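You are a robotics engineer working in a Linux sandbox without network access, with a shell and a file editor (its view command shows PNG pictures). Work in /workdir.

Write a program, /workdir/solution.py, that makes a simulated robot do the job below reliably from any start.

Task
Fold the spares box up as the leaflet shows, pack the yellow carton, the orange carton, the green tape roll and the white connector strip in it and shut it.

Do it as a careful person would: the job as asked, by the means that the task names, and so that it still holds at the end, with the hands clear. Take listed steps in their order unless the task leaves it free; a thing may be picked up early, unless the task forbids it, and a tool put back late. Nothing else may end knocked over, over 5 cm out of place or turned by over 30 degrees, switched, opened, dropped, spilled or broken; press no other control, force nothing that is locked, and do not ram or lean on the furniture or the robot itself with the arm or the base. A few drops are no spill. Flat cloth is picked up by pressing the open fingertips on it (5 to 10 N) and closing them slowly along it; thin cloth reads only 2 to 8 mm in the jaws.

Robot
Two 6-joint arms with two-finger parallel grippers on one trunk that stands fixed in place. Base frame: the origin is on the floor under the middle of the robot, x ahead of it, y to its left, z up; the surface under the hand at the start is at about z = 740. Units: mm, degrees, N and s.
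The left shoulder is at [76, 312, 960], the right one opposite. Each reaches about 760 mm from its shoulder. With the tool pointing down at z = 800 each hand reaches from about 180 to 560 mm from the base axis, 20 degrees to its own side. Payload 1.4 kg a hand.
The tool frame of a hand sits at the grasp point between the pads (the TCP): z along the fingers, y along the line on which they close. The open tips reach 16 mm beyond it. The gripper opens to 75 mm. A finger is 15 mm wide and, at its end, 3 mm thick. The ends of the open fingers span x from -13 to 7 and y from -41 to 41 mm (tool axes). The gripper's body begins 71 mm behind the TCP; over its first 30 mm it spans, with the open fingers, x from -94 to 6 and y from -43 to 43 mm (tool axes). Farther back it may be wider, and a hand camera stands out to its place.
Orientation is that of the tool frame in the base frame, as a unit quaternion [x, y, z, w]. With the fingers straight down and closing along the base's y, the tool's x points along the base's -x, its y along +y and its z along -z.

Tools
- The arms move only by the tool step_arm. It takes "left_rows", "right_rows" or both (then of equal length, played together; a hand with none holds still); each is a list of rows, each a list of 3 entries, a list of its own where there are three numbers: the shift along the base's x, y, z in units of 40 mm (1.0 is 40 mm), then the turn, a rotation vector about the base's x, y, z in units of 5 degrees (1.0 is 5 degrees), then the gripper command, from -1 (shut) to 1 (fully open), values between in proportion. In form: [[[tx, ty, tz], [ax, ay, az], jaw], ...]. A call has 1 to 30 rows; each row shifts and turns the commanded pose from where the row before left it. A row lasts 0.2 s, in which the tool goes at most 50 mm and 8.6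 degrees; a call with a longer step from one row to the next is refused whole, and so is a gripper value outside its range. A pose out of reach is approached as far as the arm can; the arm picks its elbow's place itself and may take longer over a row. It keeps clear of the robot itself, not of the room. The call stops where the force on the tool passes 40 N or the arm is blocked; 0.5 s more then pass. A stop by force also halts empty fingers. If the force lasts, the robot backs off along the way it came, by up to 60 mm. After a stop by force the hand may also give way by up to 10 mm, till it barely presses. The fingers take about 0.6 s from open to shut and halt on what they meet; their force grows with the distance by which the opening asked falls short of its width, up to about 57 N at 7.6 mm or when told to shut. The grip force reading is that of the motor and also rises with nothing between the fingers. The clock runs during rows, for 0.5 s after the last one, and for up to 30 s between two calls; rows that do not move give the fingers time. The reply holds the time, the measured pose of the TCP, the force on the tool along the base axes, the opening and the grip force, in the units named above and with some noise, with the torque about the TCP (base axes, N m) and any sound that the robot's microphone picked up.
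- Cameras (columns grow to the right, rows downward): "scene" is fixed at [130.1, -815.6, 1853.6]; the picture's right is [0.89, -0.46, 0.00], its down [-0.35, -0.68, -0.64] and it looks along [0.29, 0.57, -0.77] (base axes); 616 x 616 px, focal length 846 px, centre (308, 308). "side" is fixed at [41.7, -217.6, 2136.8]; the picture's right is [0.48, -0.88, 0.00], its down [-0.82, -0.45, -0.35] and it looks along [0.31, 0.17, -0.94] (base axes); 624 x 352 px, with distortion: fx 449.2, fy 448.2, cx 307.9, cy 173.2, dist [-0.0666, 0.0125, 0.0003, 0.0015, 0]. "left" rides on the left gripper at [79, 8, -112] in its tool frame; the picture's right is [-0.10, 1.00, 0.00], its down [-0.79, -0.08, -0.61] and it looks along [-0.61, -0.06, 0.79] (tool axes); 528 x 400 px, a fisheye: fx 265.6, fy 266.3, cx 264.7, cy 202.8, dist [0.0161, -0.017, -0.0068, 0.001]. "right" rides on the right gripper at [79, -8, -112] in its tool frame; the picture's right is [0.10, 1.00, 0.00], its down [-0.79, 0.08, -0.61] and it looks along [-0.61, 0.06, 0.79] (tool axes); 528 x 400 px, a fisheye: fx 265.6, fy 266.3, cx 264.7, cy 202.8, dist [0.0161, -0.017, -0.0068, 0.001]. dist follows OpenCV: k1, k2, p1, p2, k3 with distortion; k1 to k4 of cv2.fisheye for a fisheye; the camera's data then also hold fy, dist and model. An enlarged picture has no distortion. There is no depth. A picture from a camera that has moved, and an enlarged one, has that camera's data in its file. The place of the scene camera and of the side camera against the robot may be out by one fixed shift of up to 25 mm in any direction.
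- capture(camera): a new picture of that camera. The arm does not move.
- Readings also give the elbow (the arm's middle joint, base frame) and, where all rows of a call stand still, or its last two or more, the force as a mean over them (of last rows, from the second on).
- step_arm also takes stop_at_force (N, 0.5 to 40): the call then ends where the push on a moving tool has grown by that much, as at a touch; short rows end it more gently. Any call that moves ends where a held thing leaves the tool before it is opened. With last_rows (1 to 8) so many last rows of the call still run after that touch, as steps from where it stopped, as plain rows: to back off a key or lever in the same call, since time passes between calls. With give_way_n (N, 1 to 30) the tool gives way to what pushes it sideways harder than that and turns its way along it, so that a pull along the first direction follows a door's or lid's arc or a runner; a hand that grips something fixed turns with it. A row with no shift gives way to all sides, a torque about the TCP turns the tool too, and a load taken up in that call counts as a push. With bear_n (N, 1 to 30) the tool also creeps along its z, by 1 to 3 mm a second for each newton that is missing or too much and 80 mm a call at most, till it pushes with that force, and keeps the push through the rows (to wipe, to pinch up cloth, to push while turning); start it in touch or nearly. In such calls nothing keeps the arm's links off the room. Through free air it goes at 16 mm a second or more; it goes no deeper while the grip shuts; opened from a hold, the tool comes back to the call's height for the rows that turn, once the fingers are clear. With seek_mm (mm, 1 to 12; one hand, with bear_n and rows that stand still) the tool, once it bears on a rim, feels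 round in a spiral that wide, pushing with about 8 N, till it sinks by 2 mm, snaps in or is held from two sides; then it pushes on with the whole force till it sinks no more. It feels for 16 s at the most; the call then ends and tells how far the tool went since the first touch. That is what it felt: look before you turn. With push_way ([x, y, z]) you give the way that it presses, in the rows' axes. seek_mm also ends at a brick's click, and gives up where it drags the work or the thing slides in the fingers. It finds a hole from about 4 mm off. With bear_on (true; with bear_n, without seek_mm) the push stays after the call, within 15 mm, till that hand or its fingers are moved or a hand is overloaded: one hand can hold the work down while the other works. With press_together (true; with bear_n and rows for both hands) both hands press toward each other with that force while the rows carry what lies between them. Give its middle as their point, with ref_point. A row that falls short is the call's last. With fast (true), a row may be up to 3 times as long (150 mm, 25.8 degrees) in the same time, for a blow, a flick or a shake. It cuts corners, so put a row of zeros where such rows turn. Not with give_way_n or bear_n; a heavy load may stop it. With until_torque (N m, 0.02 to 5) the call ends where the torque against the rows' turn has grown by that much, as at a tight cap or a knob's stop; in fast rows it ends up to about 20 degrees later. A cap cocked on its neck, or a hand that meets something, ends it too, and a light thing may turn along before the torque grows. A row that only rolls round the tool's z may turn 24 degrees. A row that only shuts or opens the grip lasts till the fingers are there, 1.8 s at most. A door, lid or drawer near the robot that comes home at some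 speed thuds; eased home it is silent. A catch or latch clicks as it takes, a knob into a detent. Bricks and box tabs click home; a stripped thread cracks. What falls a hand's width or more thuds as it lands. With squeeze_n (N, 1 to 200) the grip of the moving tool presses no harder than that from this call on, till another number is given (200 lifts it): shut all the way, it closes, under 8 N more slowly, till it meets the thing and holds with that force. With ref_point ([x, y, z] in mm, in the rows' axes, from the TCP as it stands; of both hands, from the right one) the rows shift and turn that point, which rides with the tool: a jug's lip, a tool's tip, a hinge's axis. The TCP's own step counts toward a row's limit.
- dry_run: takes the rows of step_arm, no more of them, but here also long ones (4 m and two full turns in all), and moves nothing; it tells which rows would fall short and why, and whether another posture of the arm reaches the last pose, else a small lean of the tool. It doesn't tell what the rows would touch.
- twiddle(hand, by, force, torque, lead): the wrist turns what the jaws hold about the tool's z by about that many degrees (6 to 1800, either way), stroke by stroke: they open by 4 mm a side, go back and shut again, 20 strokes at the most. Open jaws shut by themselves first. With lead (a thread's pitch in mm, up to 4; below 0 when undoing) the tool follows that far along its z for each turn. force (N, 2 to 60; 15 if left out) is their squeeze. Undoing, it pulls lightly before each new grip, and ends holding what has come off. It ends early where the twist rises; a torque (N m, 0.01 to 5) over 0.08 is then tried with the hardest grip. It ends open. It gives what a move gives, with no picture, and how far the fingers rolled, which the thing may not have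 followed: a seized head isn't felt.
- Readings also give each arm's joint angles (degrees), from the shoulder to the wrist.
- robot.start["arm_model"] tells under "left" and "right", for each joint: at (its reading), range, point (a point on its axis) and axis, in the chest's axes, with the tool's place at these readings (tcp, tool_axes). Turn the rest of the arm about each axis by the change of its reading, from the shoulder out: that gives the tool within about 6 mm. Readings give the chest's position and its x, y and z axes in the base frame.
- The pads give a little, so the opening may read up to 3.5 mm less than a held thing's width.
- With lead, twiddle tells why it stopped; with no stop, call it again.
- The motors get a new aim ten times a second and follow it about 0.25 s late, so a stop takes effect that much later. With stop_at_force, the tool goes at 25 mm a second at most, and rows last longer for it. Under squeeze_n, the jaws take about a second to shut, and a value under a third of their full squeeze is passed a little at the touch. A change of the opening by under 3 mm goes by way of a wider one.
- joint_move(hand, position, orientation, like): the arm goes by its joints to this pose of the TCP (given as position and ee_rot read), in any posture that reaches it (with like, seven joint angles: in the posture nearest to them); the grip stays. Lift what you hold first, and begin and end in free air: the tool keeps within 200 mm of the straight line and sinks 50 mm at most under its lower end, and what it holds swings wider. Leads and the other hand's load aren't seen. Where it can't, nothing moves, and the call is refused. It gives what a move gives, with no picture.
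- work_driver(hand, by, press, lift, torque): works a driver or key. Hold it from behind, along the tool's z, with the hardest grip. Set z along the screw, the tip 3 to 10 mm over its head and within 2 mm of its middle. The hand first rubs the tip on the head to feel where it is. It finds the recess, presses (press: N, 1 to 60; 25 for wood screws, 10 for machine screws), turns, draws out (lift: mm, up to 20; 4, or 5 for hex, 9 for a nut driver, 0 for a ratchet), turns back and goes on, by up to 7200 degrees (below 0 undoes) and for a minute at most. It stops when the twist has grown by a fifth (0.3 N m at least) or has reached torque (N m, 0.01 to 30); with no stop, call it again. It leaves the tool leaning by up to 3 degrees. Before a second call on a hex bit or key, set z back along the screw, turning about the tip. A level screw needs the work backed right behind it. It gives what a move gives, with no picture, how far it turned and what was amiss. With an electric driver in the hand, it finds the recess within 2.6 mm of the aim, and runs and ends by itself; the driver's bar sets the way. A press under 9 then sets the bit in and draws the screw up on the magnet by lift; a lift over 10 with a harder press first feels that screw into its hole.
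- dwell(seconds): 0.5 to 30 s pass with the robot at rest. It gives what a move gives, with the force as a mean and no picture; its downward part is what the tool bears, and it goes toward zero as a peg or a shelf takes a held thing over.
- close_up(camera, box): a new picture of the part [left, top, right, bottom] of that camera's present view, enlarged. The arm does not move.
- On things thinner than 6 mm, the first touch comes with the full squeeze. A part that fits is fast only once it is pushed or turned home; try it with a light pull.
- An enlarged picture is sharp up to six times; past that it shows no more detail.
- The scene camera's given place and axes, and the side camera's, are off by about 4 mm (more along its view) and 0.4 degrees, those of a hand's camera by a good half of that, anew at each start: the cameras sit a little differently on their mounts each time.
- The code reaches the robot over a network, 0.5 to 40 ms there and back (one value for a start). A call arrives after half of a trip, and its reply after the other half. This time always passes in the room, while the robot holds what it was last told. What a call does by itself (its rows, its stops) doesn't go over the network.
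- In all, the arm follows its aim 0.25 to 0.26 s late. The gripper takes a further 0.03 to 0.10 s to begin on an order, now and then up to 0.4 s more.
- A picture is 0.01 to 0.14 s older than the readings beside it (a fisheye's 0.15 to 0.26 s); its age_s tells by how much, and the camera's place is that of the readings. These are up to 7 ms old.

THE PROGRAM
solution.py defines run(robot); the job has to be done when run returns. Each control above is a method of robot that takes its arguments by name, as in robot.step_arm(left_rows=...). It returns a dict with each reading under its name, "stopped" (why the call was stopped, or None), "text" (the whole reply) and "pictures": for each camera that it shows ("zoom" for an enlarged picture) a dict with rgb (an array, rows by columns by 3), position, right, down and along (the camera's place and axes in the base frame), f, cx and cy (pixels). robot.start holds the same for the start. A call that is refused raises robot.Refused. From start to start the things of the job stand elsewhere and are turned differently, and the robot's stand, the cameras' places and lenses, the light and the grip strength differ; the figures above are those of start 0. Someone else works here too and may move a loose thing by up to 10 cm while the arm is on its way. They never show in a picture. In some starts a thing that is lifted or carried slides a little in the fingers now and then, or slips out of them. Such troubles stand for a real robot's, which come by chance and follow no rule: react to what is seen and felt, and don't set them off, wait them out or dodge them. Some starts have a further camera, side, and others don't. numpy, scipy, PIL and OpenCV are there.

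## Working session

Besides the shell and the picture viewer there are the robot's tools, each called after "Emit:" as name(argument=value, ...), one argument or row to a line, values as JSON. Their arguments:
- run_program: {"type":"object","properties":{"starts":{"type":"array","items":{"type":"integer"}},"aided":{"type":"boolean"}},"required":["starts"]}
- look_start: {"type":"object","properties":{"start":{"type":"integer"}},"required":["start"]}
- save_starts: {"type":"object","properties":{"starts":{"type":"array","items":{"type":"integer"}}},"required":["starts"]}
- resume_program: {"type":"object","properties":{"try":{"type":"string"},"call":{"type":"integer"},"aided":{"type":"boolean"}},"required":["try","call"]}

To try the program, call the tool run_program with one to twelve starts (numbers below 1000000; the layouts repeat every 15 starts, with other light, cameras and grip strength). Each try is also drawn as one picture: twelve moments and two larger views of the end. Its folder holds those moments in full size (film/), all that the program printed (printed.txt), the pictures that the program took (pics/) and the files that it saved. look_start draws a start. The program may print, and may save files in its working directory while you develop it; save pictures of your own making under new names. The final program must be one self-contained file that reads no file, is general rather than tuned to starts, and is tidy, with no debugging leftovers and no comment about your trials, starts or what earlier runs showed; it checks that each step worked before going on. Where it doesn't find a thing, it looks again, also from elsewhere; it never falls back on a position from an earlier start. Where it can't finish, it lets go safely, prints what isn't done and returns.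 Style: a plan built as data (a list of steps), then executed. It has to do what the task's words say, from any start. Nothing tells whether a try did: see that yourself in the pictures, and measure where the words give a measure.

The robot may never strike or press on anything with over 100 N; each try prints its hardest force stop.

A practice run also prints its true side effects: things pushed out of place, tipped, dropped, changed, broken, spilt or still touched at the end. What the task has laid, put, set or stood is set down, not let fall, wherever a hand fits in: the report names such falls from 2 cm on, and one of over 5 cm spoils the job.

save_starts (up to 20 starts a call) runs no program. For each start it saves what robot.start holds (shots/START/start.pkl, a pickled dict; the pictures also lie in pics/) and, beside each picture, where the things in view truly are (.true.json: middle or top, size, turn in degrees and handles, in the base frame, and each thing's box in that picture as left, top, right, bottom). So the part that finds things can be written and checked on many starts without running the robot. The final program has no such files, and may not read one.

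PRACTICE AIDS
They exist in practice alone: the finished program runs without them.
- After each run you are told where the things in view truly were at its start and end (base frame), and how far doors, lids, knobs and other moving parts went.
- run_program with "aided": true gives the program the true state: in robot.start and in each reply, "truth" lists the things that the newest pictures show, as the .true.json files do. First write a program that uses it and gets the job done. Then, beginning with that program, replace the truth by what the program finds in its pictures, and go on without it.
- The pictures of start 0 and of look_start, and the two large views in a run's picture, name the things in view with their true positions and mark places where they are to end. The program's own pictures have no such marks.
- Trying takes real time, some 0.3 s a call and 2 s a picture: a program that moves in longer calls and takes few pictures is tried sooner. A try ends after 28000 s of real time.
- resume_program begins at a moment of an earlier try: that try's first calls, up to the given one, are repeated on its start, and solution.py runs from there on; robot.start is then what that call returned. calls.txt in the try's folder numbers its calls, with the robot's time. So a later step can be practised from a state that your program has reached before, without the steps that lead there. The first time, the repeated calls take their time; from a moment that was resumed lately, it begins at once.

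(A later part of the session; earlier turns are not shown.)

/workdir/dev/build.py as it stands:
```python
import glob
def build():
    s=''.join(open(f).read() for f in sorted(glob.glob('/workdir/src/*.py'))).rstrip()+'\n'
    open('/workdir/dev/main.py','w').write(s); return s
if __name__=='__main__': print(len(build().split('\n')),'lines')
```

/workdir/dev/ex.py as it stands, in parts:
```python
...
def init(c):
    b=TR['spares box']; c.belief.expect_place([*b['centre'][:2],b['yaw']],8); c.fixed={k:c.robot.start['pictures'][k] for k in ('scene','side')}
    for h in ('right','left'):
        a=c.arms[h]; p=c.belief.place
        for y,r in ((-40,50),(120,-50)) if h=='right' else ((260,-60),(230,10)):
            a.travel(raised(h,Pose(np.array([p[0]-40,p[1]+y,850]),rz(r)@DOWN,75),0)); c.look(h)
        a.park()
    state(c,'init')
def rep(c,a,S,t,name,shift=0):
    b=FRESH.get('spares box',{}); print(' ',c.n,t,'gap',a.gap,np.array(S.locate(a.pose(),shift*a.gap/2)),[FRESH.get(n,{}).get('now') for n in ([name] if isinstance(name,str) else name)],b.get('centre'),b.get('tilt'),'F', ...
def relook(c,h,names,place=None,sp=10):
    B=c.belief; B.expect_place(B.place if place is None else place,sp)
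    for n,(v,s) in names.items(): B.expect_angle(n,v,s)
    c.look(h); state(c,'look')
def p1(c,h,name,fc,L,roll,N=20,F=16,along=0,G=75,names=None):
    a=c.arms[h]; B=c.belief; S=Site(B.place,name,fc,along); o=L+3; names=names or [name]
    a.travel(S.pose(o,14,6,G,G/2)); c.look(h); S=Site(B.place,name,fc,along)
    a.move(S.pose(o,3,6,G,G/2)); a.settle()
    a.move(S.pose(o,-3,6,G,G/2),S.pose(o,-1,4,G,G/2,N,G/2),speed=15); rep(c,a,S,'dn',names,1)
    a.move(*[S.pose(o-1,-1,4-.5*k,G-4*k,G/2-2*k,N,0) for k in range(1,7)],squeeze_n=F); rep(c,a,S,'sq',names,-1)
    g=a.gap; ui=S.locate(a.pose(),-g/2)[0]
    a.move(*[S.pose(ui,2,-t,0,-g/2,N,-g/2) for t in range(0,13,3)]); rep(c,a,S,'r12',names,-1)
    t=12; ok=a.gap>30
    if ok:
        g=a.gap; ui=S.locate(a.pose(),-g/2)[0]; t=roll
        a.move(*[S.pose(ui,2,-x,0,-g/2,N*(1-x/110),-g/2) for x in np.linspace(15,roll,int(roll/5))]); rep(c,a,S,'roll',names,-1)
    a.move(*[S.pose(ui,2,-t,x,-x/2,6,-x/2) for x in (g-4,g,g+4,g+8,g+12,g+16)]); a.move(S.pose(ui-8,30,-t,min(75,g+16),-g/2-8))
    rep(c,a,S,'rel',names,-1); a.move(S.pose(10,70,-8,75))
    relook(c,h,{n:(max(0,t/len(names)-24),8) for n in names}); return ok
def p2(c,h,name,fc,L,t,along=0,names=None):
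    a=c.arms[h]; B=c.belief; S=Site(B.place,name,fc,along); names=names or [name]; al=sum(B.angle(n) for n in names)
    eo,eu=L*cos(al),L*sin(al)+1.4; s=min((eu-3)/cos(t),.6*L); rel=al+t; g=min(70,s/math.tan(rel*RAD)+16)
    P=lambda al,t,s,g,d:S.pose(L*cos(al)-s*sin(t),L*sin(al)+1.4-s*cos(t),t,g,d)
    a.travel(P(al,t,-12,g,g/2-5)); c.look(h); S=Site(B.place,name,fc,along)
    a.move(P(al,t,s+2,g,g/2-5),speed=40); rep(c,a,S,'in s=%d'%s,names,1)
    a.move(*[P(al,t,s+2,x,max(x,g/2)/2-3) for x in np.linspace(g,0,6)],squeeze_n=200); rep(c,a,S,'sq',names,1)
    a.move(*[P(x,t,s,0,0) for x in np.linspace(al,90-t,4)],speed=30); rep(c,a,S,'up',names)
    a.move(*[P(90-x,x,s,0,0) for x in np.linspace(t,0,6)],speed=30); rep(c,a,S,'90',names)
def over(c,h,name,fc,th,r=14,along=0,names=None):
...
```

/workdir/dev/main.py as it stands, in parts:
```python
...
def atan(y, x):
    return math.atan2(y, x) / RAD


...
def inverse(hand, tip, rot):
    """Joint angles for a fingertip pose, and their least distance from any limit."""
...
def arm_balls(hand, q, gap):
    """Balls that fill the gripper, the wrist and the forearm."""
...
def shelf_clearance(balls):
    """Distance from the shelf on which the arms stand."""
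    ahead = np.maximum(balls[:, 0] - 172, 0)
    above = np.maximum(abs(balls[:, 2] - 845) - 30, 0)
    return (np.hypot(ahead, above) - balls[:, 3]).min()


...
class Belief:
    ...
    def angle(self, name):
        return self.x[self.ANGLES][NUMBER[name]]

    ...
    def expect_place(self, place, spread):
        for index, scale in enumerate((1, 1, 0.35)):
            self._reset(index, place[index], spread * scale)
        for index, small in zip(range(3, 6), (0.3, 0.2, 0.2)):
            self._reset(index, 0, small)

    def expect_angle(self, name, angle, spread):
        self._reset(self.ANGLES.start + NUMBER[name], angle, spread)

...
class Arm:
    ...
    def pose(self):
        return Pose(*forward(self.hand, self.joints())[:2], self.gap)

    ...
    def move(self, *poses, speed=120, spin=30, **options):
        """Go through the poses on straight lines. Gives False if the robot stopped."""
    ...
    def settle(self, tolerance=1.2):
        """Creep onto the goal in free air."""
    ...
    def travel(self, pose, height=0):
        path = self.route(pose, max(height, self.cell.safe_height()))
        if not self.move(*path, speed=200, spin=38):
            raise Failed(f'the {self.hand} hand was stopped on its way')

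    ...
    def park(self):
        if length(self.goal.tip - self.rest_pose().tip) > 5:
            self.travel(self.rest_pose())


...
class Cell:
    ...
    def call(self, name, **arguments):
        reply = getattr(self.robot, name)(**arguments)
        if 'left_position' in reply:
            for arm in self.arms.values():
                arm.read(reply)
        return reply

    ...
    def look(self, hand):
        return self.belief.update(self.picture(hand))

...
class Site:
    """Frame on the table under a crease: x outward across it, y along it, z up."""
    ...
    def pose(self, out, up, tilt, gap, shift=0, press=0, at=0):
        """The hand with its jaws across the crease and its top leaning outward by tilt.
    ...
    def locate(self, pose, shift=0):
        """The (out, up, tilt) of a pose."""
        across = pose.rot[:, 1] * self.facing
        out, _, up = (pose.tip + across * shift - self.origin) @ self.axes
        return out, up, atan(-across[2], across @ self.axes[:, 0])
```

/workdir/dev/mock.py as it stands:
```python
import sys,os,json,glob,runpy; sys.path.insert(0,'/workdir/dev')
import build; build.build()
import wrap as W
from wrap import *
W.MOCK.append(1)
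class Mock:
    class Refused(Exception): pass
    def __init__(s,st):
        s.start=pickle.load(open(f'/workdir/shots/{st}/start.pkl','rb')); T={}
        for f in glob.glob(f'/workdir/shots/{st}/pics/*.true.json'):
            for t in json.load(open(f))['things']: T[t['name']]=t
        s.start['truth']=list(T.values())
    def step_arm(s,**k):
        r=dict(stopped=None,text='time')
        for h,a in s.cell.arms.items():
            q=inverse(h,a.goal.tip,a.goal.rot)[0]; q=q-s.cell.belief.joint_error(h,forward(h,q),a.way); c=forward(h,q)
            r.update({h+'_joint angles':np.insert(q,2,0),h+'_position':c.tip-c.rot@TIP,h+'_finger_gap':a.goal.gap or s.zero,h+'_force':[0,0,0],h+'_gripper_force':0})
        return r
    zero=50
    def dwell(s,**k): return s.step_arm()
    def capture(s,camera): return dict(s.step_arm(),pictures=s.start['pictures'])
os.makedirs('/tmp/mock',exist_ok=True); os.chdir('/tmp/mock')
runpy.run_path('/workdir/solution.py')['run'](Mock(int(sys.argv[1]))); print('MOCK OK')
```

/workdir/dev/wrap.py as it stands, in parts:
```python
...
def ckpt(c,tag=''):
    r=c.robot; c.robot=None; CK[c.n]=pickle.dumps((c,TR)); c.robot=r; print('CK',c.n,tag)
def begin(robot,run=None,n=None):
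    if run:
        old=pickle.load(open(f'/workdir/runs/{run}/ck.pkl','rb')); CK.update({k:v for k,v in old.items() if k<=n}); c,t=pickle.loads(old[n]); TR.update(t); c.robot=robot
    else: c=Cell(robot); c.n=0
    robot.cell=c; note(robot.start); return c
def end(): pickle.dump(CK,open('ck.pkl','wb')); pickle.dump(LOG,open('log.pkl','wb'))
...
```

Emit:
resume_program(
  try="037_start14",
  call=64,
  aided=true,
)

```text
start 14: the program ran to its end; ended at 328 s after 46 calls; force stops 0; side effects: none; picture: runs/038_start14/film.png
truly, at the start (base frame, mm): spares box middle [443.0, -263.0, 741.0], turned -14.0 degrees; yellow carton middle [357.0, 113.0, 749.0], turned 131.0 degrees; spares box inside top [443.0, -261.0, 743.0], turned -14.0 degrees; orange carton middle [723.0, 91.0, 749.0], turned -16.0 degrees; green tape roll middle [465.0, 114.0, 749.0], turned 155.0 degrees; white connector strip middle [542.0, 188.0, 748.0], turned -163.0 degrees; brass thumb nut middle [355.0, 515.0, 747.0], turned -90.0 degrees; spares box left side middle [335.0, -236.0, 741.0], turned to 0.0 degrees (shut 90.0, open 0.0); rusty burr middle [355.0, 425.0, 755.0], turned -90.0 degrees; ring burr middle [355.0, 590.0, 752.0], turned -90.0 degrees; coffee grinder middle [495.0, 515.0, 808.0], turned -90.0 degrees; spares box left back ear middle [361.0, -134.0, 741.0], turned to 0.0 degrees (shut 90.0, open 0.0); spares box back wall middle [468.0, -160.0, 741.0], turned to -0.0 degrees (shut 90.0, open 0.0); spares box left front ear middle [309.0, -341.0, 741.0], turned to -0.0 degrees (shut 90.0, open 0.0); spares box front wall middle [417.0, -366.0, 741.0], turned to -0.0 degrees (shut 90.0, open 0.0); new burr middle [400.0, 355.0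, 755.0], turned -90.0 degrees
truly, at the end (base frame, mm): spares box middle [439.0, -268.0, 742.0], turned 0.0 degrees; yellow carton middle [357.0, 113.0, 749.0], turned 131.0 degrees; spares box inside top [439.0, -267.0, 743.0], turned 0.0 degrees; orange carton middle [723.0, 91.0, 749.0], turned -16.0 degrees; green tape roll middle [465.0, 114.0, 749.0], turned 155.0 degrees; white connector strip middle [542.0, 188.0, 748.0], turned -163.0 degrees; spares box left side middle [347.0, -268.0, 765.0], turned to 76.7 degrees (shut 90.0, open 0.0); spares box left back ear middle [347.0, -163.0, 765.0], turned to -0.4 degrees (shut 90.0, open 0.0); spares box left front ear middle [346.0, -376.0, 765.0], turned to -0.1 degrees (shut 90.0, open 0.0); spares box back wall middle [439.0, -163.0, 741.0], turned to -0.0 degrees (shut 90.0, open 0.0); spares box front wall middle [438.0, -374.0, 742.0], turned to 0.0 degrees (shut 90.0, open 0.0); spares box wall top middle [438.0, -402.0, 742.0], turned to -0.0 degrees (shut 90.0, open 0.0); spares box inner wall middle [438.0, -429.0, 742.0], turned to -0.0 degrees (shut 90.0, open 0.0); spares box right side middle [549.0, -269.0, 742.0], turned to 0.9 degrees (shut 90.0, open 0.0); spares box left lid wing middle [339.0, -59.0, 742.0], turned to 0.0 degrees (shut 90.0, open 0.0); rusty burr middle [355.0, 425.0, 755.0], turned -90.0 degrees
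truly, parts that move: spares box left side turns from 90 (shut) to 0 (open) degrees: 0 at the start, 0 to 132.6 on the way, 76.7 at the end; spares box left back ear turns from 90 (shut) to 0 (open) degrees: 0 at the start, -0.4 to 0.1 on the way, -0.4 at the end; spares box back wall turns from 90 (shut) to 0 (open) degrees: -0 at the start, -0.3 to 1.2 on the way, -0 at the end; spares box left front ear turns from 90 (shut) to 0 (open) degrees: -0 at the start, -0.1 to -0 on the way, -0.1 at the end; spares box front wall turns from 90 (shut) to 0 (open) degrees: -0 at the start, -0 to 0.3 on the way, 0 at the end; spares box wall top turns from 90 (shut) to 0 (open) degrees: -0 at the start, -0 to -0 on the way, -0 at the end; spares box inner wall turns from 90 (shut) to 0 (open) degrees: -0 at the start, -0 to -0 on the way, -0 at the end; spares box right side turns from 90 (shut) to 0 (open) degrees: 1.2 at the start, 0.9 to 1.4 on the way, 0.9 at the end
  71 over gap 2.1 [-16.1  12.1 -36.8] [126.7] [412.0, -262.0, 741.0] 0 F [-7.6  0.   3.7]
  73 back gap 2.1 [-0.1 17.3  0.3] [89.3] [437.0, -263.0, 743.0] 1 F [-6.9 -0.8  1.1]
  74 free gap 49.6 [ 1.6 69.6 -0.2] [66.5] [445.0, -266.0, 742.0] 0 F [-1.7  1.3 -4.4]
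CK 74 
  81 over gap 2.1 [-15.4  12.1 -37. ] [126.4] [412.0, -263.0, 742.0] 0 F [-8.3 -0.2  2.8]
  82 held gap 2.1 [-15.6  12.6 -37.6] [126.8] [412.0, -264.0, 742.0] 1 F [-5.7  0.   1.8]
  84 back gap 2.1 [ 0.5 16.3  0.2] [88.8] [437.0, -265.0, 743.0] 1 F [-5.8 -1.5  1.6]
  85 free gap 49.8 [ 1.2 68.4 -0.3] [75.1] [439.0, -266.0, 741.0] 0 F [-0.3  0.9 -4.8]
CK 85 
  92 over gap 2.1 [-16.2  11.7 -36.9] [126.7] [412.0, -264.0, 742.0] 0 F [-8.4 -0.3  3.5]
  99 back gap 2.1 [-1.8 15.9 -0. ] [89.7] [437.0, -265.0, 743.0] 1 F [-6.8 -0.9  2.3]
  100 free gap 50.1 [ 0.2 68.2 -0. ] [75.2] [441.0, -265.0, 742.0] 0 F [-0.5  1.1 -4.2]
CK 100 
  107 over gap 2.2 [-18.4  10.2 -42.8] [132.6] [413.0, -267.0, 742.0] 0 F [-9.4 -0.9  3.3]
  109 back gap 2.2 [-2.6 16.   0.2] [89.1] [439.0, -268.0, 743.0] 1 F [-6.5 -0.5  2.6]
  110 free gap 49.9 [-1.4 68.2 -0.3] [76.7] [439.0, -268.0, 742.0] 0 F [-1.4  0.7 -4.6]
CK 110
```

```bash
cd /workdir; cat > solution.py <<'E'
import sys
sys.path.insert(0,'/workdir/dev')
from ex import *
def run(robot):
  c=begin(robot,'038_start14',74); a=c.arms['right']; B=c.belief; n='left side'
  def tp(): b=TR['spares box']; B.expect_place([b['centre'][0]+3,b['centre'][1],b['yaw']],4); B.expect_angle(n,TR[n]['now'] if not MOCK else 70,2); return Site(B.place,n,1)
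  try:
    S=tp()
    for th,up in ((35,16),(28,10),(28,5)):
      S=tp(); al=B.angle(n); o=48*cos(al); r=34
      a.travel(S.pose(o,60,0,40)); a.move(S.pose(o,r,0,40)); a.move(*[S.pose(o*x/40,r,0,x) for x in (30,20,10,0,0)],squeeze_n=200); S.origin[0]=350
      G=lambda x,g=0,r=r:S.pose(-r*sin(x),r*cos(x),-x,g)
      a.move(*[G(x) for x in np.linspace(0,th,7)]); rep(c,a,S,'over',n)
      o=-r*sin(th); a.move(*[S.pose(o-x*6,r*cos(th)+(up-r*cos(th))*x,-th,3+10*x,1.5+5*x,3*x) for x in np.linspace(.1,1,8)]); rep(c,a,S,'press',n,1)
      c.call('dwell',seconds=15); rep(c,a,S,'held',n,1)
      a.move(S.pose(o,30,-th,20,10),S.pose(10,40,-10,40,20),S.pose(10,70,-10,40,20)); rep(c,a,S,'free',n); c.call('dwell',seconds=30); rep(c,a,S,'30s',n); ckpt(c)
  finally: end()
E
python3 dev/mock.py 14 | tail -1
```

```text
MOCK OK
```

Emit:
resume_program(
  try="038_start14",
  call=74,
  aided=true,
)

```text
start 14: the program ran to its end; ended at 376 s after 24 calls; force stops 0; side effects: none; picture: runs/039_start14/film.png
truly, at the start (base frame, mm): spares box middle [443.0, -263.0, 741.0], turned -14.0 degrees; yellow carton middle [357.0, 113.0, 749.0], turned 131.0 degrees; spares box inside top [443.0, -261.0, 743.0], turned -14.0 degrees; orange carton middle [723.0, 91.0, 749.0], turned -16.0 degrees; green tape roll middle [465.0, 114.0, 749.0], turned 155.0 degrees; white connector strip middle [542.0, 188.0, 748.0], turned -163.0 degrees; brass thumb nut middle [355.0, 515.0, 747.0], turned -90.0 degrees; spares box left side middle [335.0, -236.0, 741.0], turned to 0.0 degrees (shut 90.0, open 0.0); rusty burr middle [355.0, 425.0, 755.0], turned -90.0 degrees; ring burr middle [355.0, 590.0, 752.0], turned -90.0 degrees; coffee grinder middle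 [495.0, 515.0, 808.0], turned -90.0 degrees; spares box left back ear middle [361.0, -134.0, 741.0], turned to 0.0 degrees (shut 90.0, open 0.0); spares box back wall middle [468.0, -160.0, 741.0], turned to -0.0 degrees (shut 90.0, open 0.0); spares box left front ear middle [309.0, -341.0, 741.0], turned to -0.0 degrees (shut 90.0, open 0.0); spares box front wall middle [417.0, -366.0, 741.0], turned to -0.0 degrees (shut 90.0, open 0.0); new burr middle [400.0, 355.0, 755.0], turned -90.0 degrees
truly, at the end (base frame, mm): spares box middle [460.0, -278.0, 742.0], turned -2.0 degrees; yellow carton middle [357.0, 113.0, 749.0], turned 131.0 degrees; spares box inside top [460.0, -276.0, 743.0], turned -2.0 degrees; orange carton middle [723.0, 91.0, 749.0], turned -16.0 degrees; green tape roll middle [465.0, 114.0, 749.0], turned 155.0 degrees; white connector strip middle [542.0, 188.0, 748.0], turned -163.0 degrees; spares box left side middle [364.0, -275.0, 764.0], turned to 67.4 degrees (shut 90.0, open 0.0); spares box left back ear middle [368.0, -169.0, 764.0], turned to -0.1 degrees (shut 90.0, open 0.0); spares box left front ear middle [360.0, -382.0, 764.0], turned to 0.0 degrees (shut 90.0, open 0.0); spares box back wall middle [464.0, -172.0, 742.0], turned to -0.1 degrees (shut 90.0, open 0.0); spares box front wall middle [456.0, -384.0, 742.0], turned to 0.1 degrees (shut 90.0, open 0.0); spares box wall top middle [455.0, -411.0, 742.0], turned to -0.0 degrees (shut 90.0, open 0.0); spares box inner wall middle [454.0, -438.0, 742.0], turned to -0.0 degrees (shut 90.0, open 0.0); spares box left lid wing middle [367.0, -65.0, 742.0], turned to 0.1 degrees (shut 90.0, open 0.0); spares box right side middle [571.0, -282.0, 742.0], turned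 to 0.8 degrees (shut 90.0, open 0.0); rusty burr middle [355.0, 425.0, 755.0], turned -90.0 degrees
truly, parts that move: spares box left side turns from 90 (shut) to 0 (open) degrees: 0 at the start, 0 to 126.7 on the way, 67.4 at the end; spares box left back ear turns from 90 (shut) to 0 (open) degrees: 0 at the start, -0.1 to 0 on the way, -0.1 at the end; spares box back wall turns from 90 (shut) to 0 (open) degrees: -0 at the start, -0.4 to 1.2 on the way, -0.1 at the end; spares box left front ear turns from 90 (shut) to 0 (open) degrees: -0 at the start, -0 to -0 on the way, 0 at the end; spares box front wall turns from 90 (shut) to 0 (open) degrees: -0 at the start, -0.1 to 0.5 on the way, 0.1 at the end; spares box wall top turns from 90 (shut) to 0 (open) degrees: -0 at the start, -0 to -0 on the way, -0 at the end; spares box inner wall turns from 90 (shut) to 0 (open) degrees: -0 at the start, -0 to -0 on the way, -0 at the end; spares box right side turns from 90 (shut) to 0 (open) degrees: 1.1 at the start, 0.8 to 1.1 on the way, 0.8 at the end
  78 over gap 2.1 [-24.1  29.1 -33.8] [123.7] [439.0, -267.0, 742.0] 0 F [-7.9 -1.2  3.5]
  79 press gap 13.0 [-11.8  22.1 -38.3] [116.0] [442.0, -266.0, 741.0] 0 F [-10.3  -0.5   6. ]
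  80 held gap 13.0 [-12.9  21.4 -38.1] [117.3] [442.0, -266.0, 741.0] 0 F [-8.8  0.4  5. ]
  81 free gap 40.2 [ -6.7  63.7 -10.2] [67.4] [460.0, -269.0, 742.0] 0 F [ 0.3 -0.9 -4.3]
  82 30s gap 40.2 [-10.   67.6  -9.6] [67.4] [460.0, -269.0, 742.0] 0 F [-0.1 -0.9 -3.1]
CK 82 
  86 over gap 2.1 [-20.7  31.4 -26.6] [116.4] [440.0, -269.0, 742.0] 0 F [-7.4  0.5  3.7]
  87 press gap 12.9 [-15.1   9.8 -29.5] [103.8] [463.0, -270.0, 741.0] 0 F [-6.1 -0.4  5.1]
  88 held gap 12.8 [-15.9   9.3 -29.4] [103.9] [463.0, -270.0, 741.0] 0 F [-5.7 -0.4  7.4]
  89 free gap 39.7 [ -7.5  62.9 -10.2] [67.4] [459.0, -274.0, 742.0] 0 F [ 0.2 -1.2 -4. ]
  90 30s gap 39.7 [-10.1  66.4  -9.6] [67.4] [459.0, -274.0, 742.0] 0 F [ 0.8 -1.2 -3.4]
CK 90 
  94 over gap 2.0 [-20.9  31.4 -26.6] [116.4] [440.0, -275.0, 742.0] 0 F [-6.8 -0.4  3.5]
  95 press gap 13.0 [-12.9   9.3 -30.2] [104.3] [460.0, -274.0, 741.0] 0 F [-11.9   0.    8.2]
  96 held gap 13.0 [-13.7   9.3 -30.2] [104.4] [461.0, -274.0, 741.0] 0 F [-6.9  0.8  7.6]
  97 free gap 40.1 [ -7.1  64.4 -10.2] [67.4] [460.0, -278.0, 742.0] 0 F [-1.4 -2.5 -4.5]
  98 30s gap 40.1 [-10.6  67.6  -9.6] [67.4] [460.0, -278.0, 742.0] 0 F [ 1.  -0.4 -2.9]
CK 98
```

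```bash
cd /workdir; cat >> dev/ex.py <<'E'
def pull(c,h,name,fc,L,top,N=15,tau=28,along=0,hold=12,G=75):
    a=c.arms[h]; B=c.belief; S=Site(B.place,name,fc,along); al=B.angle(name); p=min(L+8,G-5-L*cos(al))
    a.travel(S.pose(-p,L+10,-4,G,-G/2)); c.look(h); S=Site(B.place,name,fc,along)
    a.move(S.pose(-p,10,-4,G,-G/2),speed=60); a.move(S.pose(-p,2,-4,G,-G/2),S.pose(-p,2,-4,G,-G/2,N,-G/2),speed=20); rep(c,a,S,'pin',name,-1)
    P=[]
    for x in np.linspace(al,90+tau,9):
        t=4+(tau-4)*min(1,1.5*(x-al)/(90+tau-al)); g=p*cos(t)+L*cos(x-t)+1.4; P.append(S.pose(-p,2,-t,g,-g/2,N,-g/2))
    a.move(*P,squeeze_n=200); rep(c,a,S,'face',name,-1); r=p*sin(tau); P=[]
    for x in np.linspace(90+tau,top,10)[1:]:
        o,u=r*cos(x)+1.4*sin(x)+p,r*sin(x)-1.4*cos(x)-1.4; g=math.hypot(o,u); P.append(S.pose(-p,2,-atan(u,o),g,-g/2,N,-g/2+g*.4*(x-90-tau)/(top-90-tau)))
    a.move(*P); rep(c,a,S,'top',name,-1); c.call('dwell',seconds=hold); rep(c,a,S,'held',name,-1)
    a.move(*P[::-2],*[S.pose(-p,2,-t,g,-g/2,8,-g/2) for t,g in ((tau,55),(20,62),(12,70),(8,75))]); a.move(S.pose(-p,L+20,-6,G,-G/2)); rep(c,a,S,'free',name,-1)
    relook(c,h,{name:(.6*top,8)})
E
cat > solution.py <<'E'
import sys
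sys.path.insert(0,'/workdir/dev')
from ex import *
def run(robot):
  c=begin(robot,'038_start14',74); a=c.arms['right']; B=c.belief; n='left side'
  try:
    b=TR['spares box']; relook(c,'right',{n:(60,12)},[*b['centre'][:2],b['yaw']])
    for top in (150,162,175): pull(c,'right',n,1,48,top); ckpt(c)
  finally: end()
E
python3 dev/mock.py 14 | tail -1
```

```text
MOCK OK
```

Emit:
resume_program(
  try="038_start14",
  call=74,
  aided=true,
)

```text
start 14: the program ran to its end; ended at 287 s after 31 calls; force stops 0; side effects: none; picture: runs/040_start14/film.png
truly, at the start (base frame, mm): spares box middle [443.0, -263.0, 741.0], turned -14.0 degrees; yellow carton middle [357.0, 113.0, 749.0], turned 131.0 degrees; spares box inside top [443.0, -261.0, 743.0], turned -14.0 degrees; orange carton middle [723.0, 91.0, 749.0], turned -16.0 degrees; green tape roll middle [465.0, 114.0, 749.0], turned 155.0 degrees; white connector strip middle [542.0, 188.0, 748.0], turned -163.0 degrees; brass thumb nut middle [355.0, 515.0, 747.0], turned -90.0 degrees; spares box left side middle [335.0, -236.0, 741.0], turned to 0.0 degrees (shut 90.0, open 0.0); rusty burr middle [355.0, 425.0, 755.0], turned -90.0 degrees; ring burr middle [355.0, 590.0, 752.0], turned -90.0 degrees; coffee grinder middle [495.0, 515.0, 808.0], turned -90.0 degrees; spares box left back ear middle [361.0, -134.0, 741.0], turned to 0.0 degrees (shut 90.0, open 0.0); spares box back wall middle [468.0, -160.0, 741.0], turned to -0.0 degrees (shut 90.0, open 0.0); spares box left front ear middle [309.0, -341.0, 741.0], turned to -0.0 degrees (shut 90.0, open 0.0); spares box front wall middle [417.0, -366.0, 741.0], turned to -0.0 degrees (shut 90.0, open 0.0); new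 burr middle [400.0, 355.0, 755.0], turned -90.0 degrees
truly, at the end (base frame, mm): spares box middle [450.0, -265.0, 741.0], turned -5.0 degrees; yellow carton middle [357.0, 113.0, 749.0], turned 131.0 degrees; spares box inside top [450.0, -263.0, 743.0], turned -5.0 degrees; orange carton middle [723.0, 91.0, 749.0], turned -16.0 degrees; green tape roll middle [465.0, 114.0, 749.0], turned 155.0 degrees; white connector strip middle [542.0, 188.0, 748.0], turned -163.0 degrees; spares box left side middle [360.0, -257.0, 765.0], turned to 80.2 degrees (shut 90.0, open 0.0); spares box left back ear middle [368.0, -152.0, 765.0], turned to -1.3 degrees (shut 90.0, open 0.0); spares box left front ear middle [350.0, -364.0, 765.0], turned to -1.2 degrees (shut 90.0, open 0.0); spares box back wall middle [459.0, -160.0, 741.0], turned to -0.0 degrees (shut 90.0, open 0.0); spares box front wall middle [441.0, -370.0, 742.0], turned to 0.0 degrees (shut 90.0, open 0.0); spares box wall top middle [438.0, -398.0, 742.0], turned to -0.0 degrees (shut 90.0, open 0.0); spares box inner wall middle [436.0, -425.0, 742.0], turned to -0.0 degrees (shut 90.0, open 0.0); spares box right side middle [560.0, -275.0, 742.0], turned to 0.9 degrees (shut 90.0, open 0.0); spares box right back ear middle [569.0, -170.0, 742.0], turned to 0.9 degrees (shut 90.0, open 0.0); spares box left lid wing middle [368.0, -48.0, 742.0], turned to 0.0 degrees (shut 90.0, open 0.0)
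truly, parts that move: spares box left side turns from 90 (shut) to 0 (open) degrees: 0 at the start, 0 to 134.9 on the way, 80.2 at the end; spares box left back ear turns from 90 (shut) to 0 (open) degrees: 0 at the start, -1.3 to 0 on the way, -1.3 at the end; spares box back wall turns from 90 (shut) to 0 (open) degrees: -0 at the start, -0 to 0.1 on the way, -0 at the end; spares box left front ear turns from 90 (shut) to 0 (open) degrees: -0 at the start, -1.3 to -0 on the way, -1.2 at the end; spares box front wall turns from 90 (shut) to 0 (open) degrees: -0 at the start, -0 to 0.1 on the way, 0 at the end; spares box wall top turns from 90 (shut) to 0 (open) degrees: -0 at the start, -0 to -0 on the way, -0 at the end; spares box inner wall turns from 90 (shut) to 0 (open) degrees: -0 at the start, -0 to -0 on the way, -0 at the end; spares box left lid wing turns from 90 (shut) to 0 (open) degrees: 0 at the start, 0 to 0 on the way, 0 at the end
75 look [ 446.6 -266.9   -5.6] (445.0, -266.0, -5.0, 0) ls=65/66 [201. 217.]
  79 pin gap 74.4 [-42.7  -1.4  -5.4] [66.5] [445.0, -266.0, 741.0] 0 F [ 1.9  1.6 20.2]
  80 face gap 45.6 [-49.1  -0.6 -28.4] [116.5] [444.0, -265.0, 741.0] 0 F [-7.3 -0.5 16.9]
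  81 top gap 32.8 [-39.    0.9 -22.8] [134.9] [444.0, -265.0, 741.0] 0 F [ 4.6  0.3 12. ]
  82 held gap 32.8 [-39.    0.8 -22.8] [134.9] [444.0, -265.0, 741.0] 0 F [ 3.4 -0.5 12.1]
  84 free gap 74.5 [-49.5  67.3  -5.9] [80.1] [445.0, -265.0, 741.0] 0 F [-1.  -1.2 -4.1]
85 look [ 444.5 -265.4   -4.9] (445.0, -265.0, -5.0, 0) ls=81/80 [190. 233.]
CK 85 
  89 pin gap 74.5 [-47.8  -1.1  -5.2] [80.1] [445.0, -265.0, 741.0] 0 F [ 0.7 -0.5 20.3]
  90 face gap 50.0 [-53.1  -0.9 -28.6] [112.9] [443.0, -265.0, 741.0] 0 F [-7.9  0.6 16.8]
  91 top gap 33.1 [-39.3   0.8 -17.6] [133.0] [445.0, -265.0, 741.0] 0 F [ 3.1  0.  12. ]
  92 held gap 32.9 [-39.2   0.8 -17.3] [133.0] [445.0, -265.0, 741.0] 0 F [ 2.1 -0.6 12.3]
  94 free gap 74.8 [-55.9  68.1  -5.9] [80.2] [446.0, -265.0, 741.0] 0 F [-1.6 -1.4 -3.5]
95 look [ 446.4 -265.2   -5.1] (446.0, -265.0, -5.0, 0) ls=80/80 [185. 225.]
CK 95 
  99 pin gap 74.9 [-49.2  -0.9  -4.9] [80.2] [446.0, -265.0, 741.0] 0 F [ 0.1  0.8 20.3]
  100 face gap 50.1 [-54.9  -0.9 -28.2] [113.6] [445.0, -265.0, 741.0] 0 F [-8.7 -0.5 17.4]
  101 top gap 31.0 [-30.9   0.   -9.2] [109.4] [448.0, -265.0, 741.0] 0 F [ 4.4  1.5 13.1]
  102 held gap 31.0 [-30.9  -0.   -9. ] [108.2] [449.0, -265.0, 741.0] 0 F [ 3.4  1.1 13.9]
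  104 free gap 74.7 [-55.7  67.7  -6. ] [80.2] [450.0, -265.0, 741.0] 0 F [ 0.2 -1.4 -3.8]
105 look [ 450.1 -265.3   -5.2] (450.0, -265.0, -5.0, 0) ls=105/80 [139. 207.]
CK 105
```

```bash
cd /workdir; cat >> dev/ex.py <<'E'
def carry(c,h,name,fc,goal,along=0,L=48,tilt=None):
    a=c.arms[h]; B=c.belief; S=Site(B.place,name,fc,along); al=B.angle(name); t=90-al if tilt is None else tilt
    P=lambda S,r,g:S.pose(r*cos(al),1.4+r*sin(al),t,g)
    a.travel(P(S,L+15,30)); c.look(h); p0=B.place; S=Site(p0,name,fc,along)
    a.move(P(S,20,30),*[P(S,20,g) for g in (20,10,0,0,0)],squeeze_n=200,speed=60)
    a.move(*[P(Site(p,name,fc,along),21,0) for p in np.linspace(p0,goal,10)],speed=80,spin=25); rep(c,a,S,'carried',name)
    S=Site(goal,name,fc,along); a.move(P(S,21,10),P(S,21,30),P(S,L+25,30)); relook(c,h,{name:(al,4)},goal,6)
def fold(c,h,name,fc,r,th,hold=12,along=0,names=None):
    a=c.arms[h]; B=c.belief; S=Site(B.place,name,fc,along); names=names or [name]
    G=lambda x,g=0,r=r:S.pose(-r*sin(x),1.4+r*cos(x),-x,g)
    a.move(*[G(x) for x in np.linspace(0,th,9)]); rep(c,a,S,'over',names); c.call('dwell',seconds=hold); rep(c,a,S,'held',names)
    b=max(-5,.6*(90+th)-90); a.move(*[G(x) for x in np.linspace(th,b,9)],*[G(b,g) for g in (5,10,20,40)],G(0,40,75)); rep(c,a,S,'free',names)
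    relook(c,h,{n:(.6*(90+th)/len(names),10) for n in names})
E
sed -i "s/    a.move(\*\[P(90-x,x,s,0,0) for x in np.linspace(t,0,6)\],speed=30); rep(c,a,S,'90',names)/&; return L-s/; s/; rep(c,a,S,'roll',names)/; rep(c,a,S,'roll',names); c.call('dwell',seconds=4); rep(c,a,S,'hold',names)/; s/a.move(S.pose(ui-8,30,-t,min(75,g+16),-g\/2-8))/a.move(S.pose(ui-8,30,-t*.8,min(75,g+16),-g\/2-8))/; s/a.move(P(al,t,s+2,g,g\/2-5),speed=40)/a.move(P(al,t,s+2,g,g\/2-5),speed=20)/" dev/ex.py
cat > solution.py <<'E'
import sys
sys.path.insert(0,'/workdir/dev')
from ex import *
def run(robot):
  c=begin(robot,'040_start14',85); a=c.arms['right']; B=c.belief; n='right side'
  try:
    carry(c,'right','left side',1,[365,-280,-5]); ckpt(c)
    for k in range(3):
        if p1(c,'right',n,-1,48,55): break
    ckpt(c); r=p2(c,'right',n,-1,48,14)
    if a.gap>1: fold(c,'right',n,-1,r,60)
    ckpt(c)
  finally: end()
E
python3 dev/mock.py 14 | tail -1
```

```text
MOCK OK
```

Emit:
resume_program(
  try="040_start14",
  call=85,
  aided=true,
)

```text
start 14: the program ran to its end; ended at 276 s after 26 calls; force stops 0; side effects: none; picture: runs/041_start14/film.png
truly, at the start (base frame, mm): spares box middle [443.0, -263.0, 741.0], turned -14.0 degrees; yellow carton middle [357.0, 113.0, 749.0], turned 131.0 degrees; spares box inside top [443.0, -261.0, 743.0], turned -14.0 degrees; orange carton middle [723.0, 91.0, 749.0], turned -16.0 degrees; green tape roll middle [465.0, 114.0, 749.0], turned 155.0 degrees; white connector strip middle [542.0, 188.0, 748.0], turned -163.0 degrees; brass thumb nut middle [355.0, 515.0, 747.0], turned -90.0 degrees; spares box left side middle [335.0, -236.0, 741.0], turned to 0.0 degrees (shut 90.0, open 0.0); rusty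 burr middle [355.0, 425.0, 755.0], turned -90.0 degrees; ring burr middle [355.0, 590.0, 752.0], turned -90.0 degrees; coffee grinder middle [495.0, 515.0, 808.0], turned -90.0 degrees; spares box left back ear middle [361.0, -134.0, 741.0], turned to 0.0 degrees (shut 90.0, open 0.0); spares box back wall middle [468.0, -160.0, 741.0], turned to -0.0 degrees (shut 90.0, open 0.0); spares box left front ear middle [309.0, -341.0, 741.0], turned to -0.0 degrees (shut 90.0, open 0.0); spares box front wall middle [417.0, -366.0, 741.0], turned to -0.0 degrees (shut 90.0, open 0.0); new burr middle [400.0, 355.0, 755.0], turned -90.0 degrees
truly, at the end (base frame, mm): spares box middle [359.0, -278.0, 741.0], turned -6.0 degrees; yellow carton middle [357.0, 113.0, 749.0], turned 131.0 degrees; spares box inside top [360.0, -276.0, 743.0], turned -6.0 degrees; orange carton middle [723.0, 91.0, 749.0], turned -16.0 degrees; green tape roll middle [465.0, 114.0, 749.0], turned 155.0 degrees; white connector strip middle [542.0, 188.0, 748.0], turned -163.0 degrees; spares box right side middle [470.0, -289.0, 743.0], turned to 3.9 degrees (shut 90.0, open 0.0); spares box right back ear middle [479.0, -184.0, 744.0], turned to 0.9 degrees (shut 90.0, open 0.0); spares box right front ear middle [459.0, -396.0, 743.0], turned to 0.3 degrees (shut 90.0, open 0.0); spares box front wall middle [349.0, -383.0, 742.0], turned to 0.1 degrees (shut 90.0, open 0.0); spares box back wall middle [370.0, -173.0, 742.0], turned to 0.0 degrees (shut 90.0, open 0.0); spares box wall top middle [347.0, -411.0, 742.0], turned to -0.0 degrees (shut 90.0, open 0.0); spares box left side middle [269.0, -269.0, 765.0], turned to 78.8 degrees (shut 90.0, open 0.0); spares box inner wall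 middle [344.0, -437.0, 742.0], turned to -0.0 degrees (shut 90.0, open 0.0); spares box left back ear middle [278.0, -165.0, 765.0], turned to -1.3 degrees (shut 90.0, open 0.0); spares box left front ear middle [258.0, -376.0, 765.0], turned to -1.2 degrees (shut 90.0, open 0.0)
truly, parts that move: spares box left side turns from 90 (shut) to 0 (open) degrees: 0 at the start, 0 to 134.9 on the way, 78.8 at the end; spares box left back ear turns from 90 (shut) to 0 (open) degrees: 0 at the start, -1.3 to 0 on the way, -1.3 at the end; spares box back wall turns from 90 (shut) to 0 (open) degrees: -0 at the start, -0.6 to 0.2 on the way, 0 at the end; spares box left front ear turns from 90 (shut) to 0 (open) degrees: -0 at the start, -1.3 to -0 on the way, -1.2 at the end; spares box front wall turns from 90 (shut) to 0 (open) degrees: -0 at the start, -0 to 0.2 on the way, 0.1 at the end; spares box wall top turns from 90 (shut) to 0 (open) degrees: -0 at the start, -0 to -0 on the way, -0 at the end; spares box inner wall turns from 90 (shut) to 0 (open) degrees: -0 at the start, -0 to -0 on the way, -0 at the end; spares box left lid wing turns from 90 (shut) to 0 (open) degrees: 0 at the start, 0 to 0 on the way, 0 at the end
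  89 carried gap 1.9 [85.7 20.8  8.8] [78.9] [364.0, -280.0, 744.0] 1 F [ 5.8  0.1 -3.1]
91 look [ 363.  -279.3   -5.8] (364.0, -280.0, -6.0, 0) ls=80/79 [183. 193.]
CK 91 
  98 dn gap 74.7 [46.  -6.5  4.5] [-0.0] [365.0, -281.0, 741.0] 0 F [ 4.9  0.6 15.6]
  99 sq gap 68.2 [-23.2  -1.4   3.7] [0.2] [367.0, -281.0, 741.0] 0 F [ 8.2  0.7 17.7]
  100 r12 gap 52.6 [-20.3  -1.9 -11.7] [4.6] [367.0, -281.0, 741.0] 0 F [ 3.8 -0.2 14.4]
  101 roll gap 0.1 [-31.2  -5.4 -47.9] [4.6] [363.0, -280.0, 741.0] 0 F [ 2.2 -0.1  8.3]
  103 rel gap 69.0 [-21.5  37.  -45.9] [4.6] [363.0, -279.0, 741.0] 0 F [ 0.   0.3 -4.8]
105 look [ 360.2 -278.7   -6. ] (363.0, -279.0, -5.0, 0) rs=23/5 ls=80/79 [155. 214.]
CK 105 
  108 in s=17 gap 39.2 [42.5  2.3 14.2] [1.4] [363.0, -279.0, 744.0] 1 F [-0.6 -1.1  4.6]
  109 sq gap 0.0 [30.8  3.3 14.2] [3.6] [357.0, -277.0, 741.0] 0 F [-10.   -0.2   2.1]
  110 up gap 0.0 [ 1.9 24.9 15.4] [3.9] [359.0, -278.0, 741.0] 0 F [11.3  0.3 -2.8]
  111 90 gap 0.0 [-6.4 27.8  1.5] [3.9] [359.0, -278.0, 741.0] 0 F [ 9.   0.4 -3.2]
CK 111
```

```bash
cd /workdir; cat >> dev/ex.py <<'E'
def feas(h,poses):
    m=99
    for p in poses:
        q,k=inverse(h,p.tip,p.rot); m=min(m,k,shelf_clearance(arm_balls(h,q,p.gap)))
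    return m
LEN={'side':48,'wing':40.5,'flap':39,'wall':45.3}
def p1b(c,h,name,fc,roll,N=20,short=4,t1=-2,along=0,hold=0,clr=3):
    a=c.arms[h]; B=c.belief; S=Site(B.place,name,fc,along); L=LEN[name.split()[-1]]; o=L+clr; G=75; out=[]
    def r(sh): out.append('%.0f|%s|%s'%(a.gap,np.array(S.locate(a.pose(),sh*a.gap/2)).round().astype(int),FRESH.get(name,{}).get('now')))
    a.travel(S.pose(o,14,6,G,G/2)); c.look(h); S=Site(B.place,name,fc,along)
    a.move(S.pose(o,4,6,G,G/2)); a.settle()
    a.move(S.pose(o,-1,5.5,G,G/2),S.pose(o,-1,4.5,G,G/2,N,0),speed=12); r(1)
    gs=np.arange(L-short,72.5,3.2)[::-1]; g=gs[-1]
    a.move(*[S.pose(L+1,0,t,x,x/2,N,0) for x,t in zip(gs,np.linspace(4,t1,len(gs)))],*[S.pose(0,2,-t,g,-g/2,N,-g/2) for t in (3,6,9,12)],squeeze_n=200); r(-1)
    a.move(*[S.pose(0,2,-x,g,-g/2,N*(1-x/150),-g/2) for x in np.linspace(15,roll,int(roll/5))]); r(-1)
    if hold: c.call('dwell',seconds=hold); r(-1)
    a.move(*[S.pose(0,2,-roll,x,-x/2,6,-x/2) for x in (g,g+4,g+8,g+12,g+16)],S.pose(-8,30,-roll*.8,g+16,-g/2-8),S.pose(10,60,-8,75))
    B.expect_place(B.place,8); B.expect_angle(name,12,10); c.look(h)
    print(c.n,h[0],short_(name),'N',N,short,t1,' '.join(out),'set %.1f'%B.angle(name),FRESH.get(name,{}).get('now'))
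short_=short
E
cat > solution.py <<'E'
import sys
sys.path.insert(0,'/workdir/dev')
from ex import *
def run(robot):
  c=begin(robot); B=c.belief
  try:
    init(c)
    for n in ('left side','right side','inner wall','left lid wing','right lid wing','lid flap'):
      L=LEN[n.split()[-1]]
      m,h,fc=max((feas(h,[S.pose(L,0,6,75,37),S.pose(L,14,6,75,37),S.pose(0,2,-25,L,-L/2),S.pose(-8,30,-20,60,-30)]),h,fc) for h in SIDE for fc in (1,-1) for S in [Site(B.place,n,fc)])
      if m>4:
        c.arms[OTHER[h]].park(); p1b(c,h,n,fc,25)
  finally: end()
E
for s in 9 10 13 14; do python3 dev/mock.py $s | cut -c1-12 | tr '\n' ';'; echo; done
```

```text
10 init [ 41;18 r ls N 20;26 r rs N 20;34 r iw N 20;MOCK OK;
10 init [ 40;18 r ls N 20;27 r rs N 20;35 r iw N 20;43 r llw N 2;51 r lf N 20;MOCK OK;
10 init [ 41;18 r rs N 20;27 l iw N 20;36 r rlw N 2;44 r lf N 20;MOCK OK;
10 init [ 44;18 r ls N 20;27 r rs N 20;35 r iw N 20;MOCK OK;
```

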